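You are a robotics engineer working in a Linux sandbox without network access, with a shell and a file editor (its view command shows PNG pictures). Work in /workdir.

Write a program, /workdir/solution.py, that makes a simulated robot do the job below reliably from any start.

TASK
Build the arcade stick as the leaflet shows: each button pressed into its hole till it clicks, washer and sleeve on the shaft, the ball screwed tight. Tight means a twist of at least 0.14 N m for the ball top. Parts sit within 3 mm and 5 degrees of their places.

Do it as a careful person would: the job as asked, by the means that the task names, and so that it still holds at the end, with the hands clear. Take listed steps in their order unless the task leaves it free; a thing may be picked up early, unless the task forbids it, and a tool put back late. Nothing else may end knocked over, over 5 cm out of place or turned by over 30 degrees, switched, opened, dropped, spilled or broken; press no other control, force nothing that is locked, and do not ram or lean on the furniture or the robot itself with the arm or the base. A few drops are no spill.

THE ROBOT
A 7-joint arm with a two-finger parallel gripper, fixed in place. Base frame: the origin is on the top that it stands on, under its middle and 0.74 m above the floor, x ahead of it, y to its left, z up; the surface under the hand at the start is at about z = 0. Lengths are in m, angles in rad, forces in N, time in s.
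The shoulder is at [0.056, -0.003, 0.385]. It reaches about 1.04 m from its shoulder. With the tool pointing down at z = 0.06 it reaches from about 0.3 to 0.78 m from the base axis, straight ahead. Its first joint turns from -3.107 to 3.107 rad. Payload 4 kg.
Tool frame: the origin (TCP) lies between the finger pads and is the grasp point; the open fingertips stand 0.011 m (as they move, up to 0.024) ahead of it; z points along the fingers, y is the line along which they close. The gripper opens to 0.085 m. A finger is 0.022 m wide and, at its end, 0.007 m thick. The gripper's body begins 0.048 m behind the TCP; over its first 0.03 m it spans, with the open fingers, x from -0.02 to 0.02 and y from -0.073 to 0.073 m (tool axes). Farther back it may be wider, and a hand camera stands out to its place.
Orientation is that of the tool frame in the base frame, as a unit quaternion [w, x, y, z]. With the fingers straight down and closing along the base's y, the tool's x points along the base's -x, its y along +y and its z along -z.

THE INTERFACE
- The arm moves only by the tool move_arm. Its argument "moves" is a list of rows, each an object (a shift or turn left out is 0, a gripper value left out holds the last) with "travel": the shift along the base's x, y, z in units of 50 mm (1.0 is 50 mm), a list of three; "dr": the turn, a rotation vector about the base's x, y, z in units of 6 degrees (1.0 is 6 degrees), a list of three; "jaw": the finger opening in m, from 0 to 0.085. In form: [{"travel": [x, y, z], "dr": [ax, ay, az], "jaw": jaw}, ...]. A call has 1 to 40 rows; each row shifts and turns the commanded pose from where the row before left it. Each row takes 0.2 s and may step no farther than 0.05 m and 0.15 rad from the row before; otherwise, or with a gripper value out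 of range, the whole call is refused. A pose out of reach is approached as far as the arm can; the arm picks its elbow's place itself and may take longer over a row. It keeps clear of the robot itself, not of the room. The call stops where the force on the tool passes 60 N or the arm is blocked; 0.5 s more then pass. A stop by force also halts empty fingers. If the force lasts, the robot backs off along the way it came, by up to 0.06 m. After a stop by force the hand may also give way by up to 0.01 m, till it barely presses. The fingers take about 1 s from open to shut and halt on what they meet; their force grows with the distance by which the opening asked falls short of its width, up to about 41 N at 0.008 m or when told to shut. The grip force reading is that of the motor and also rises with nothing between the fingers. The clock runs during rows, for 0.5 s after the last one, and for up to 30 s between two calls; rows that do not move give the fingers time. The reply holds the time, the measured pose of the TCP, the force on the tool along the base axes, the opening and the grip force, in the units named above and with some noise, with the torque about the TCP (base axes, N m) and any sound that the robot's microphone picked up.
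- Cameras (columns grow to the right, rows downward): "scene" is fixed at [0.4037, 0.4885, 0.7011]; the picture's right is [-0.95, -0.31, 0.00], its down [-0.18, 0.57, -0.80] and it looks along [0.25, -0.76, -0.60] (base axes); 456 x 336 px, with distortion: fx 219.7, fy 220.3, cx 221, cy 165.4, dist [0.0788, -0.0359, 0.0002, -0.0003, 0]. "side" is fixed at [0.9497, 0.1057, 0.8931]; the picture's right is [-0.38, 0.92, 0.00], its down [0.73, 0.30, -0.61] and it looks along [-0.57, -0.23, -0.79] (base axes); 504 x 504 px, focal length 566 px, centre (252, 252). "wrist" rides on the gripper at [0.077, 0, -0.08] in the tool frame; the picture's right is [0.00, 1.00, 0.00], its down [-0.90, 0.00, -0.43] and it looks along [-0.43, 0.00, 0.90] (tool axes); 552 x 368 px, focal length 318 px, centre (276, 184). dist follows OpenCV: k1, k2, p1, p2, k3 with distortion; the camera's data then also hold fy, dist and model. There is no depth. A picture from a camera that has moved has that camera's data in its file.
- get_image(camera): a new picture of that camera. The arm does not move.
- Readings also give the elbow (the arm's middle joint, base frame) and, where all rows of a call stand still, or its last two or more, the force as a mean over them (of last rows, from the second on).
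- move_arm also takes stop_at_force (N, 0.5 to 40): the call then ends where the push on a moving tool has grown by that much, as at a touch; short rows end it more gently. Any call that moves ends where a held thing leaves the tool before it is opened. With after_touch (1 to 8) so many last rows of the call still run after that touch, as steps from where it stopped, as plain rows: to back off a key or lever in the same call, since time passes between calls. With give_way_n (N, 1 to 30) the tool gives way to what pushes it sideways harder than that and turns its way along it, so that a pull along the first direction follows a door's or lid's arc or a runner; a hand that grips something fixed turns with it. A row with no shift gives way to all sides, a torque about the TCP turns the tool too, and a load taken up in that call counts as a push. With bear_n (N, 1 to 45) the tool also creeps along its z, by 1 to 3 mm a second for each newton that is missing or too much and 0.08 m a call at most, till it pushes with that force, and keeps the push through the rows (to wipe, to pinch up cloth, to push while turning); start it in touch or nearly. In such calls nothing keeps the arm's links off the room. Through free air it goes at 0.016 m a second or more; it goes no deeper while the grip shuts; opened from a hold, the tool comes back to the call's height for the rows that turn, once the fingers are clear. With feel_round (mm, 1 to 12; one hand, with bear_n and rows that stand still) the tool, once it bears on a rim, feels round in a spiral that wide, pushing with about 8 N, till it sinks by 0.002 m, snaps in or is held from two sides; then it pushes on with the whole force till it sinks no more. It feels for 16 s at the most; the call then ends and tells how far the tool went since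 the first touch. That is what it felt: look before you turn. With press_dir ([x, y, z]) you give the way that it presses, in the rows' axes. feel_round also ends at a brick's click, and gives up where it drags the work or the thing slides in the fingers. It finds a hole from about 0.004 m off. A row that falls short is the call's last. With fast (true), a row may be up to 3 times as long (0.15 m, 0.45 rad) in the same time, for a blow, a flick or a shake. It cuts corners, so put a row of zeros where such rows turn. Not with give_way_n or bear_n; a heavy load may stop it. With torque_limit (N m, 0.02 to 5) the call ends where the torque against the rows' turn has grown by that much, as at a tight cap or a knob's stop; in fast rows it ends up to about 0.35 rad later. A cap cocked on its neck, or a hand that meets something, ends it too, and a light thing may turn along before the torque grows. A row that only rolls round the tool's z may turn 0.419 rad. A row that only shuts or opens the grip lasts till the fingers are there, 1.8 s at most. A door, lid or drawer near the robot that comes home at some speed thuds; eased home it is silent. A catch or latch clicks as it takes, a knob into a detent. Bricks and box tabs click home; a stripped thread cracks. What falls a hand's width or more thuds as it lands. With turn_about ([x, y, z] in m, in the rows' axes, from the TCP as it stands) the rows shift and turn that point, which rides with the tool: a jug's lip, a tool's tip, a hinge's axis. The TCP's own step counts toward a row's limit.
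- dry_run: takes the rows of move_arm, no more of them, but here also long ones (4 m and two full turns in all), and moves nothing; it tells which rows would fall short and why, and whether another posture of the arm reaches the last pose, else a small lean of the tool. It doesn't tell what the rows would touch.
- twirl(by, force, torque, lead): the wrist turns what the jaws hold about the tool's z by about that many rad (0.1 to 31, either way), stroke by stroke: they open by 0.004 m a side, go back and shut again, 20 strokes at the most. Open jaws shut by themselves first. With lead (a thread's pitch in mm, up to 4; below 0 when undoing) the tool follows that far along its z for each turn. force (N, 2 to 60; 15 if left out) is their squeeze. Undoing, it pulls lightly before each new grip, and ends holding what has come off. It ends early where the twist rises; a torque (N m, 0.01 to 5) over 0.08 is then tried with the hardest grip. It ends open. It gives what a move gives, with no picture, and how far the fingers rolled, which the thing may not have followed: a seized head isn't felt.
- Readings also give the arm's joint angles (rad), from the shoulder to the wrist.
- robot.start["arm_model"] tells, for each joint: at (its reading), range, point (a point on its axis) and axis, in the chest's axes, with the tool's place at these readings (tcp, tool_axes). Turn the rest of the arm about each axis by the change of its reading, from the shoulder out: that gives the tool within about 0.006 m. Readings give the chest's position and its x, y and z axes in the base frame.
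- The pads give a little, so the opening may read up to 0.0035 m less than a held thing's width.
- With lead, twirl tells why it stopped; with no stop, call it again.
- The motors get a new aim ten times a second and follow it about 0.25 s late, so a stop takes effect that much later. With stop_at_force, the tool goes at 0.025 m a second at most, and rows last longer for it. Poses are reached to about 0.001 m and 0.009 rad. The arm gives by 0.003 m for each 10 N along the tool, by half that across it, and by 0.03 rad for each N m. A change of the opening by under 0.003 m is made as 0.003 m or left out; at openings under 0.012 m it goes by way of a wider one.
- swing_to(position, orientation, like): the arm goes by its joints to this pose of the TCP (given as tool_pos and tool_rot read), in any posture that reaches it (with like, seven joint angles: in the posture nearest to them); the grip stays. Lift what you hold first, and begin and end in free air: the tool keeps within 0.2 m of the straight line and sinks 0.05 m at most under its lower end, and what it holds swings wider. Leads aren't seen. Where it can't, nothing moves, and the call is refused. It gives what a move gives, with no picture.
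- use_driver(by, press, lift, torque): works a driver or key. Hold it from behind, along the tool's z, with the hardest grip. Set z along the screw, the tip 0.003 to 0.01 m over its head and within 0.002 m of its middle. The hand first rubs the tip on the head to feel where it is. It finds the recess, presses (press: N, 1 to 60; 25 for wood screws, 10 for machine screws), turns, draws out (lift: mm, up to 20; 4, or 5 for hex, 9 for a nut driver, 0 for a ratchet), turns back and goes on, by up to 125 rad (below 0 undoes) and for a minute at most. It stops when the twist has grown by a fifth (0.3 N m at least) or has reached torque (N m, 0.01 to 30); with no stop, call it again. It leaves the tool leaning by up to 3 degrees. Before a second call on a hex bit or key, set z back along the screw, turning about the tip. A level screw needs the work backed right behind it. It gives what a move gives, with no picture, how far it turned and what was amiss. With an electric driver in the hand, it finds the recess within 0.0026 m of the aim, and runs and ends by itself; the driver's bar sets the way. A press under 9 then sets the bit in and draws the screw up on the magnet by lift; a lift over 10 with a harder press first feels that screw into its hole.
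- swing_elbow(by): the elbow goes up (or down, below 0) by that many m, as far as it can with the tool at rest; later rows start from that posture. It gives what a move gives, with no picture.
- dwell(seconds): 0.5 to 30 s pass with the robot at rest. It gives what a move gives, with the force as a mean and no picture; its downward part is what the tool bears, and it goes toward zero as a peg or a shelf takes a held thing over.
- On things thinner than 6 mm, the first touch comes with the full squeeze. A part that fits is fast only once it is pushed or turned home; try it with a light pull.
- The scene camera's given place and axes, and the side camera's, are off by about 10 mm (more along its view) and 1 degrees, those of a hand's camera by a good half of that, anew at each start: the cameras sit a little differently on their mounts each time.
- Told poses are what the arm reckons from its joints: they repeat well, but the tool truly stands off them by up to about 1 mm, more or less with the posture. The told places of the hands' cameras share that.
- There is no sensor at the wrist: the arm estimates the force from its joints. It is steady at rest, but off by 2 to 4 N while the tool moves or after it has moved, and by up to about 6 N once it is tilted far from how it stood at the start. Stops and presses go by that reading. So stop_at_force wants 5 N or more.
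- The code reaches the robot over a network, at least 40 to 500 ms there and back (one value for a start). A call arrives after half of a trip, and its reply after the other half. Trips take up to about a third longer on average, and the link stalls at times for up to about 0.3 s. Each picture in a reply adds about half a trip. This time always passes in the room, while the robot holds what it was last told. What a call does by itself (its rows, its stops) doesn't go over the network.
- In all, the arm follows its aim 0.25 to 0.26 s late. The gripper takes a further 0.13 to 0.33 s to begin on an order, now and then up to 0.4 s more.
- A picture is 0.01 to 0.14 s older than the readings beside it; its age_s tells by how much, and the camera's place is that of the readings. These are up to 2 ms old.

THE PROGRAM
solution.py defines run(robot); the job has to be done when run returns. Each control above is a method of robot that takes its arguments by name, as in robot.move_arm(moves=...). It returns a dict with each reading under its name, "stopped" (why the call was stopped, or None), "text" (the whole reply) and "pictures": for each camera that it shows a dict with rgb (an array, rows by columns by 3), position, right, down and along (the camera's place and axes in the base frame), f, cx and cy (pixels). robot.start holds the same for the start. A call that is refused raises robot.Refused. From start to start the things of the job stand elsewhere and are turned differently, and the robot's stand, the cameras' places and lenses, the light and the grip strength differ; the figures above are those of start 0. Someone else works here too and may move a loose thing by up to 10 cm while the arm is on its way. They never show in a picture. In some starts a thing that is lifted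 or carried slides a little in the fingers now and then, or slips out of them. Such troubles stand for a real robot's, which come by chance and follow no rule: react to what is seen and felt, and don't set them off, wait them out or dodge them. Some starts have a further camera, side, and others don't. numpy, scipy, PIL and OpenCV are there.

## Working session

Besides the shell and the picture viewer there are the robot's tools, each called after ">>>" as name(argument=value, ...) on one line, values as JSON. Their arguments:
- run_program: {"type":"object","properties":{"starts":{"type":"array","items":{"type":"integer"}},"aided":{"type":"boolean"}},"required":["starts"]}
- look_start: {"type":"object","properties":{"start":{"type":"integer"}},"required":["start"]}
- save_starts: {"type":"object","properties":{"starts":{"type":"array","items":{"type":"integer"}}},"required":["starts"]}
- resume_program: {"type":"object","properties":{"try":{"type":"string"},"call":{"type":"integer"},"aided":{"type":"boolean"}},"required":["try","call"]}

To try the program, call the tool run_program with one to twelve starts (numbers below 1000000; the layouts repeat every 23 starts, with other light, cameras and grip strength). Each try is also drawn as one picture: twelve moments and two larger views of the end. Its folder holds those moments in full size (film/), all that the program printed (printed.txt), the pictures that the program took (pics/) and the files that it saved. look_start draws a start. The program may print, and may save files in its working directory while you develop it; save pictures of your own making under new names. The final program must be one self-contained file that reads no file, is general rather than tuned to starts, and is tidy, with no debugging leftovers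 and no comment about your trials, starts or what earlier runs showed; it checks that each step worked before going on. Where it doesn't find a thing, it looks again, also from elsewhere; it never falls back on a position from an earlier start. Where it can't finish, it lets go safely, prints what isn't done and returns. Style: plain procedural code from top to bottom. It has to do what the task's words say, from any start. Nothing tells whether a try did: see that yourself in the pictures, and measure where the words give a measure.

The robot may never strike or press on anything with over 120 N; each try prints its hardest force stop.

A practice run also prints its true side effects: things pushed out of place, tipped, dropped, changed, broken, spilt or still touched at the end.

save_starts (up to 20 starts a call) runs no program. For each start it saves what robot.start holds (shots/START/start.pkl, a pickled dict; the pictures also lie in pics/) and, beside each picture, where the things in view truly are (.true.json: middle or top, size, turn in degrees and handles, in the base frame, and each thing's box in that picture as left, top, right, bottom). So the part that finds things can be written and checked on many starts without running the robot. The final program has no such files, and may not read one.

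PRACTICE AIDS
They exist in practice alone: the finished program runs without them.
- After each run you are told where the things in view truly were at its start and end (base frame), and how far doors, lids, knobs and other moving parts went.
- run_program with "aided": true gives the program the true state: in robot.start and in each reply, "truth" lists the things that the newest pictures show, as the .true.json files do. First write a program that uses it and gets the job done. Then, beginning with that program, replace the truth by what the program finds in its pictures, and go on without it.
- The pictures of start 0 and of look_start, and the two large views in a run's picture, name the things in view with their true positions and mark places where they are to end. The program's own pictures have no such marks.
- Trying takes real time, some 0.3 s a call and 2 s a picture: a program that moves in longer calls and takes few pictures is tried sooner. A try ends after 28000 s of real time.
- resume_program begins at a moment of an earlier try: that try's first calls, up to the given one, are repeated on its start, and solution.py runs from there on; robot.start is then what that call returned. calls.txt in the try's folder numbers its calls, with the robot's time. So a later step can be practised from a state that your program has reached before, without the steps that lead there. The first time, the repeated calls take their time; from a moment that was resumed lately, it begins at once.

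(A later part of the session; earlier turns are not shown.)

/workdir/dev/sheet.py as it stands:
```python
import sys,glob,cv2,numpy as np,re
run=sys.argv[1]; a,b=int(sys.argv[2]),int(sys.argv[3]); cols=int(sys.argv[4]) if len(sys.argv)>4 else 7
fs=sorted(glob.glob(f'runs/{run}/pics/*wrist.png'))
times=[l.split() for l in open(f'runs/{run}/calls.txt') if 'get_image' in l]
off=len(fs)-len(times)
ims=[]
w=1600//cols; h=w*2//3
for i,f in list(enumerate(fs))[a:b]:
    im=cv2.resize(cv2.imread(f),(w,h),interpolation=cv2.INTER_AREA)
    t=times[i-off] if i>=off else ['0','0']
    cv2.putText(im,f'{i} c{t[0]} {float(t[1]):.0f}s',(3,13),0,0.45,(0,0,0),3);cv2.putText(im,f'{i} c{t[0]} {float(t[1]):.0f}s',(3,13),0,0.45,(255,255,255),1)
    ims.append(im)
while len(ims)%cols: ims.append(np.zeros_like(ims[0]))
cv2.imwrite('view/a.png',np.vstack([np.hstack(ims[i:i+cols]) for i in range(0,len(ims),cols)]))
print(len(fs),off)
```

View /workdir/view/f58_a.png

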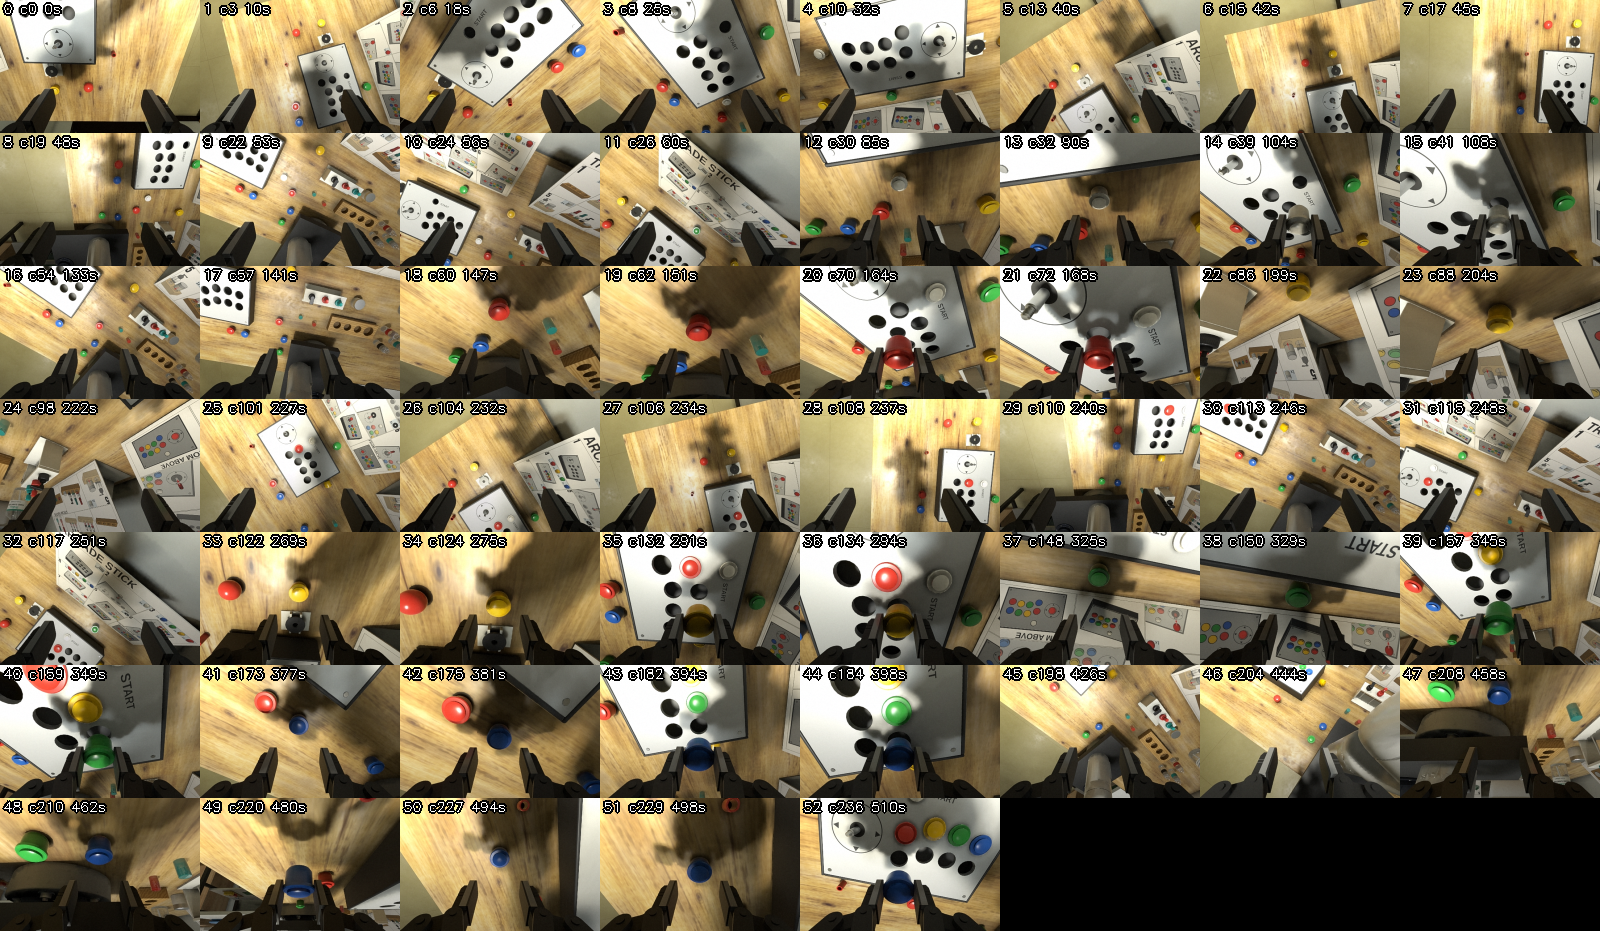

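View /workdir/view/f58_b.png

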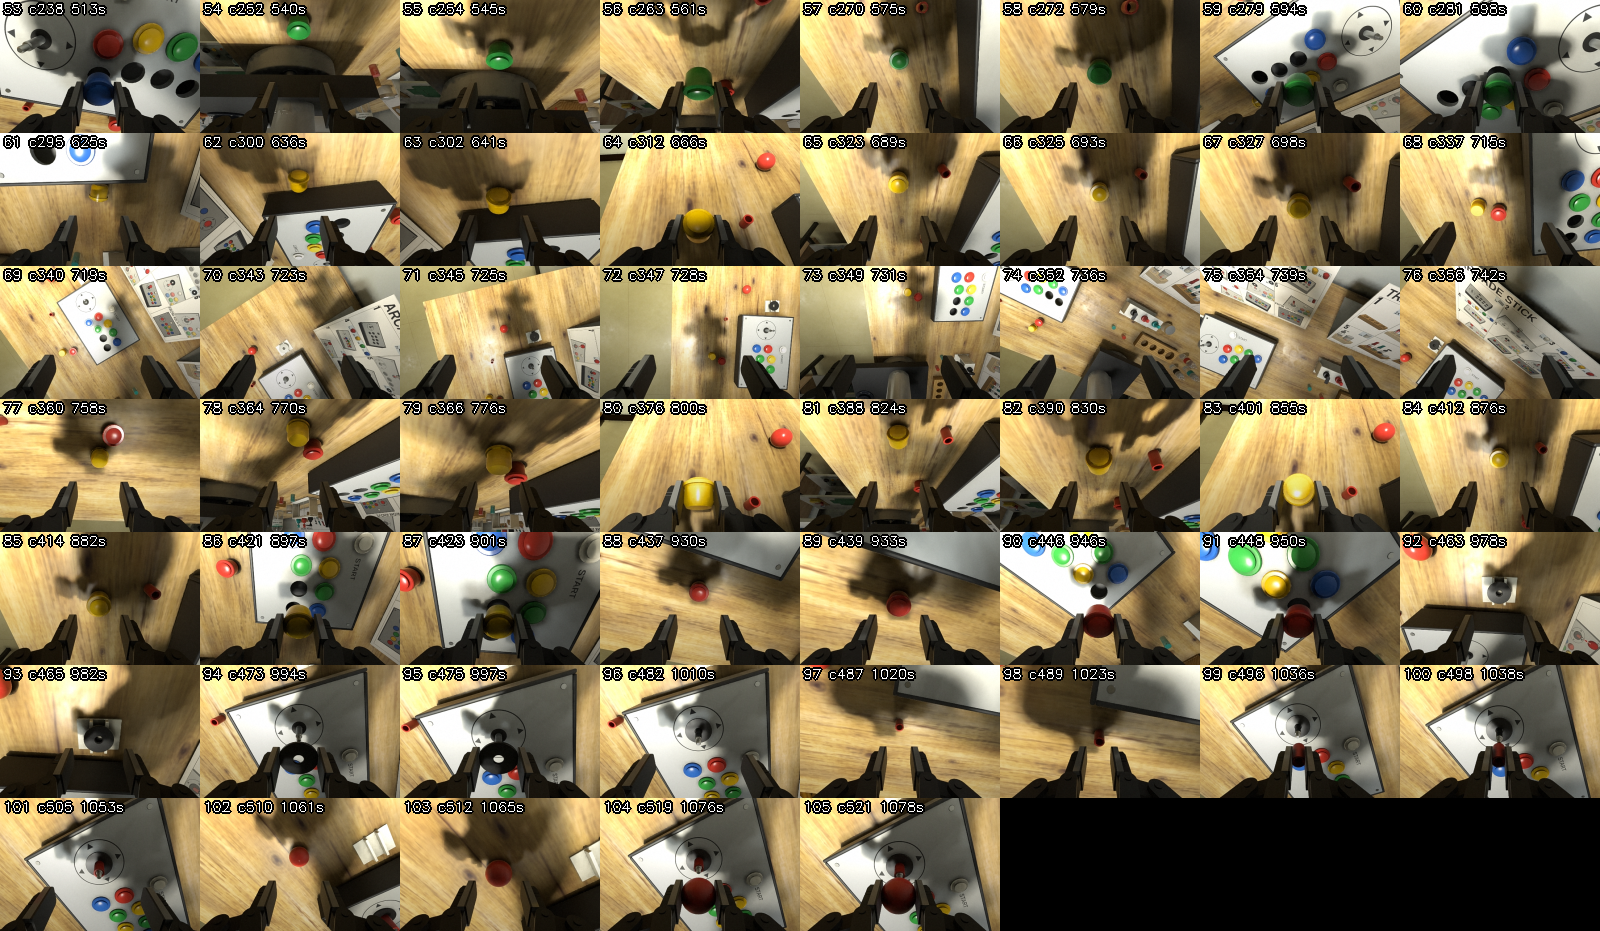

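View /workdir/view/f63_b.png

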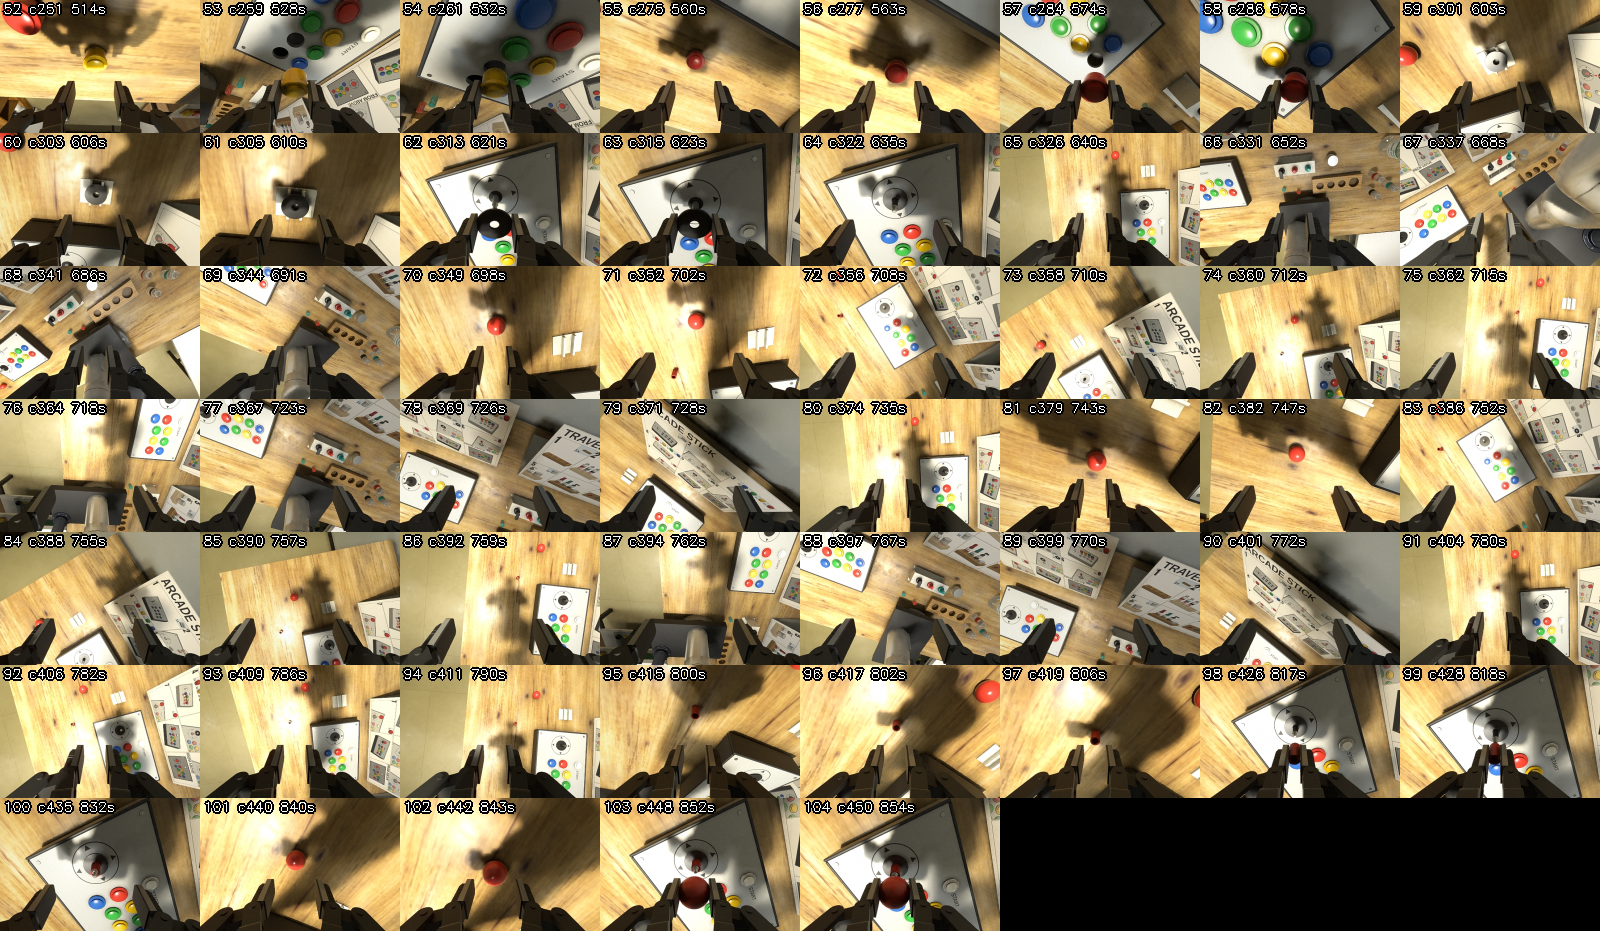

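View /workdir/view/f65_b.png

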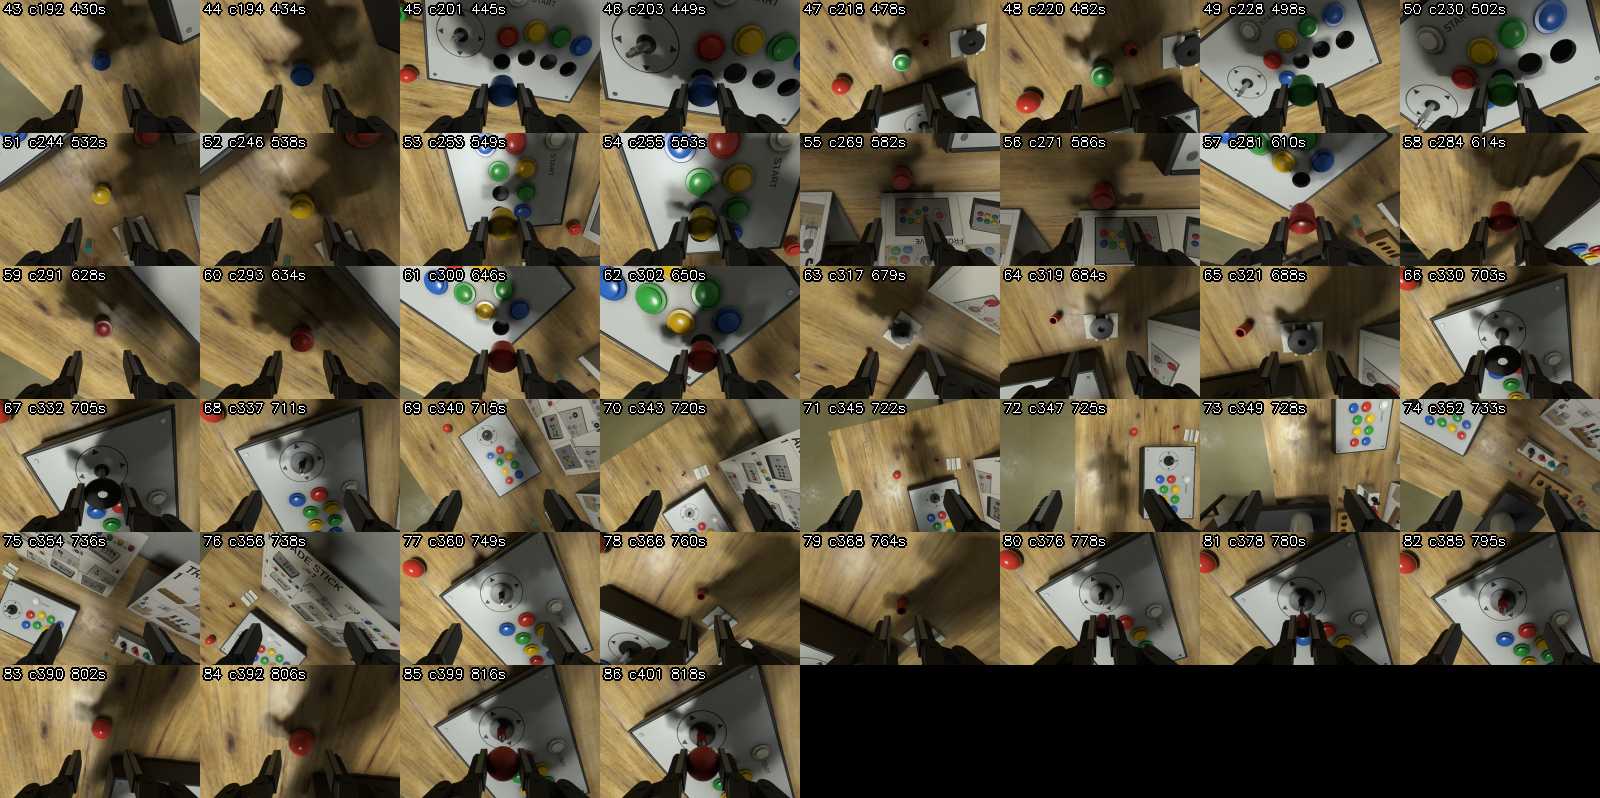

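View /workdir/view/f67_a.png

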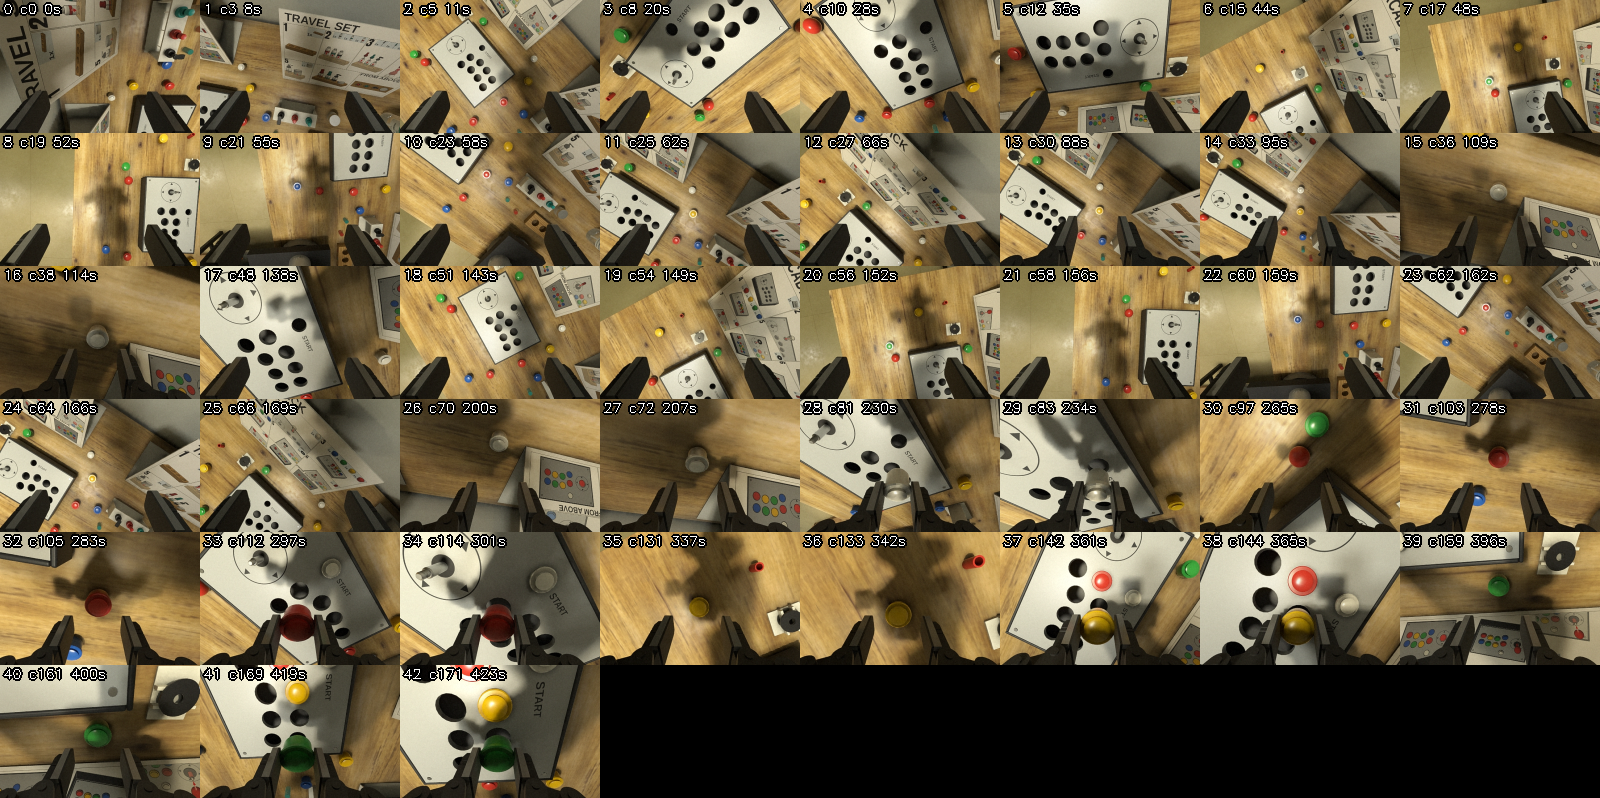

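View /workdir/view/f69_a.png

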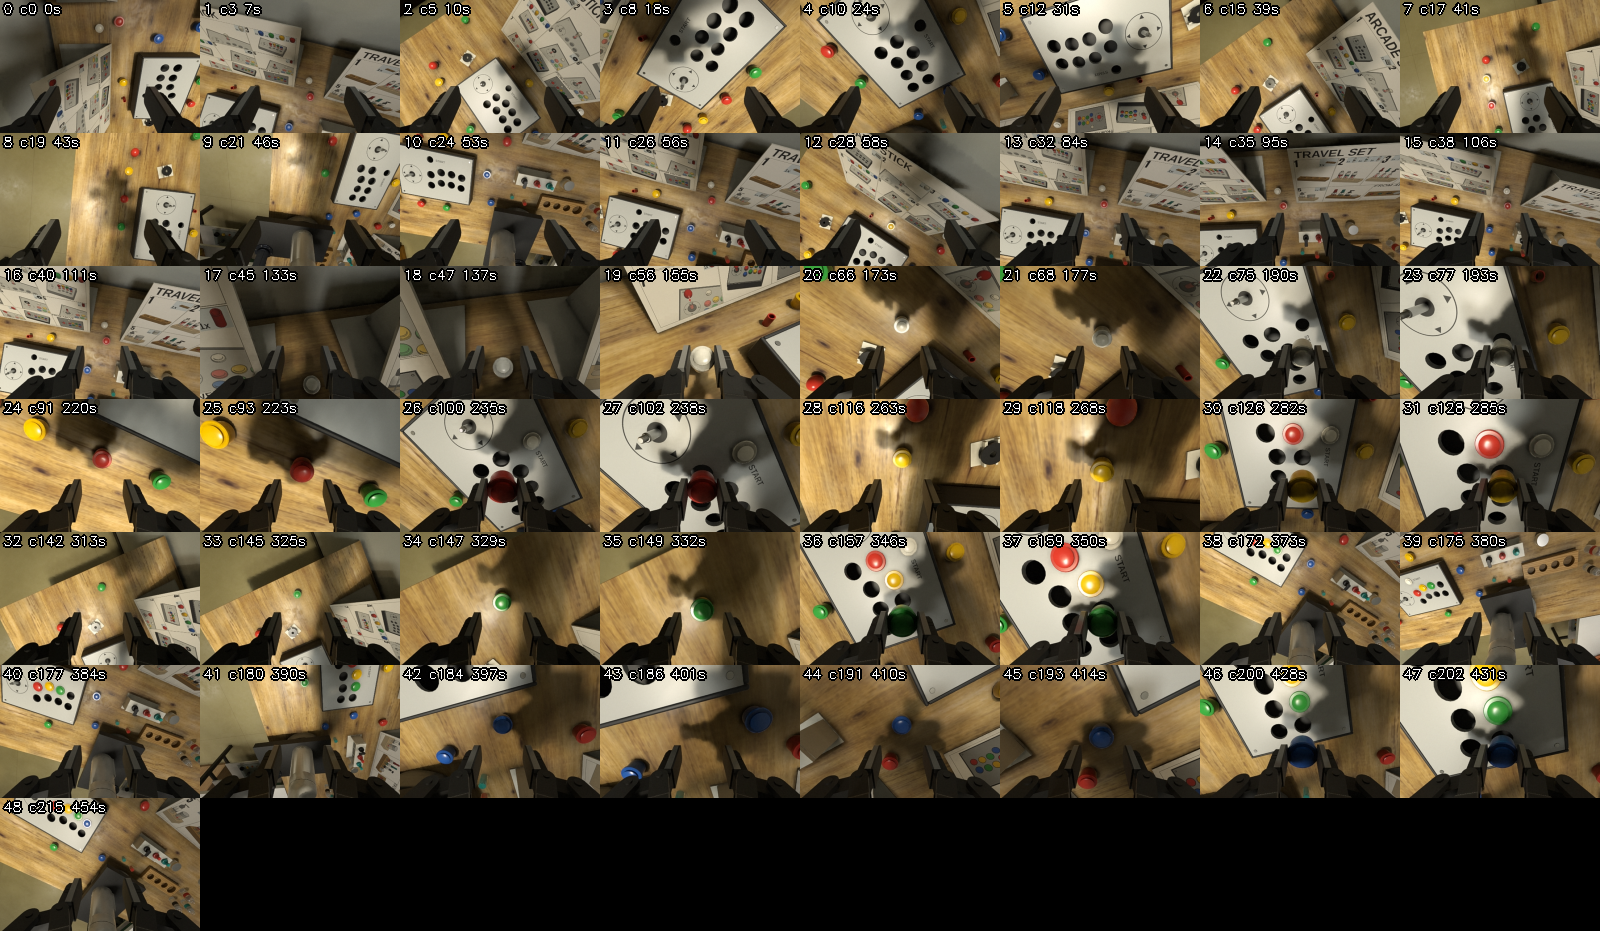

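View /workdir/view/f69_b.png

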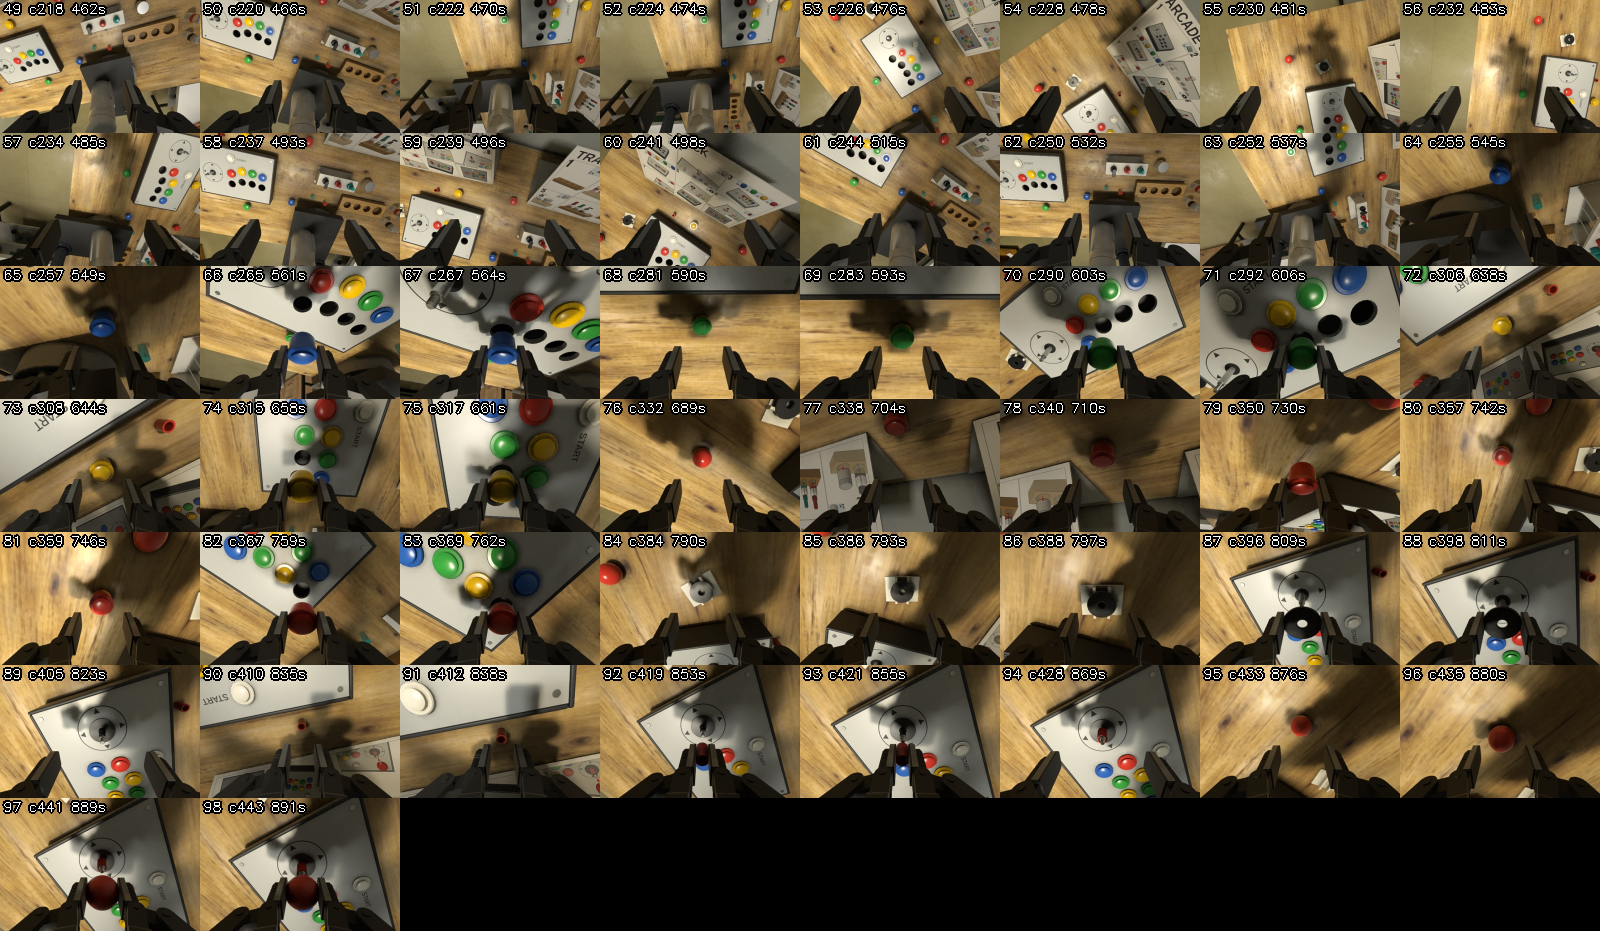

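```bash
cd /workdir && for s in 59 60 61 62 64 66 68; do python dev/sheet.py 032_start$s 10 200 9 >/dev/null; cp view/a.png view/f${s}.png; done; python - <<'E'
import cv2,numpy as np
a=[cv2.imread(f'view/{n}.png') for n in ('f63_a','f65_a')]
cv2.imwrite('view/f63a_65a.png',np.vstack([x[133:] for x in a]))
E
for s in 58 59 60 61 62 63 64 65 66 67 68 69; do cmp runs/032_start$s/solution.py solution.py && echo same $s; done
```

```text
same 58
same 59
same 60
same 61
same 62
same 63
same 64
same 65
same 66
same 67
same 68
same 69
```

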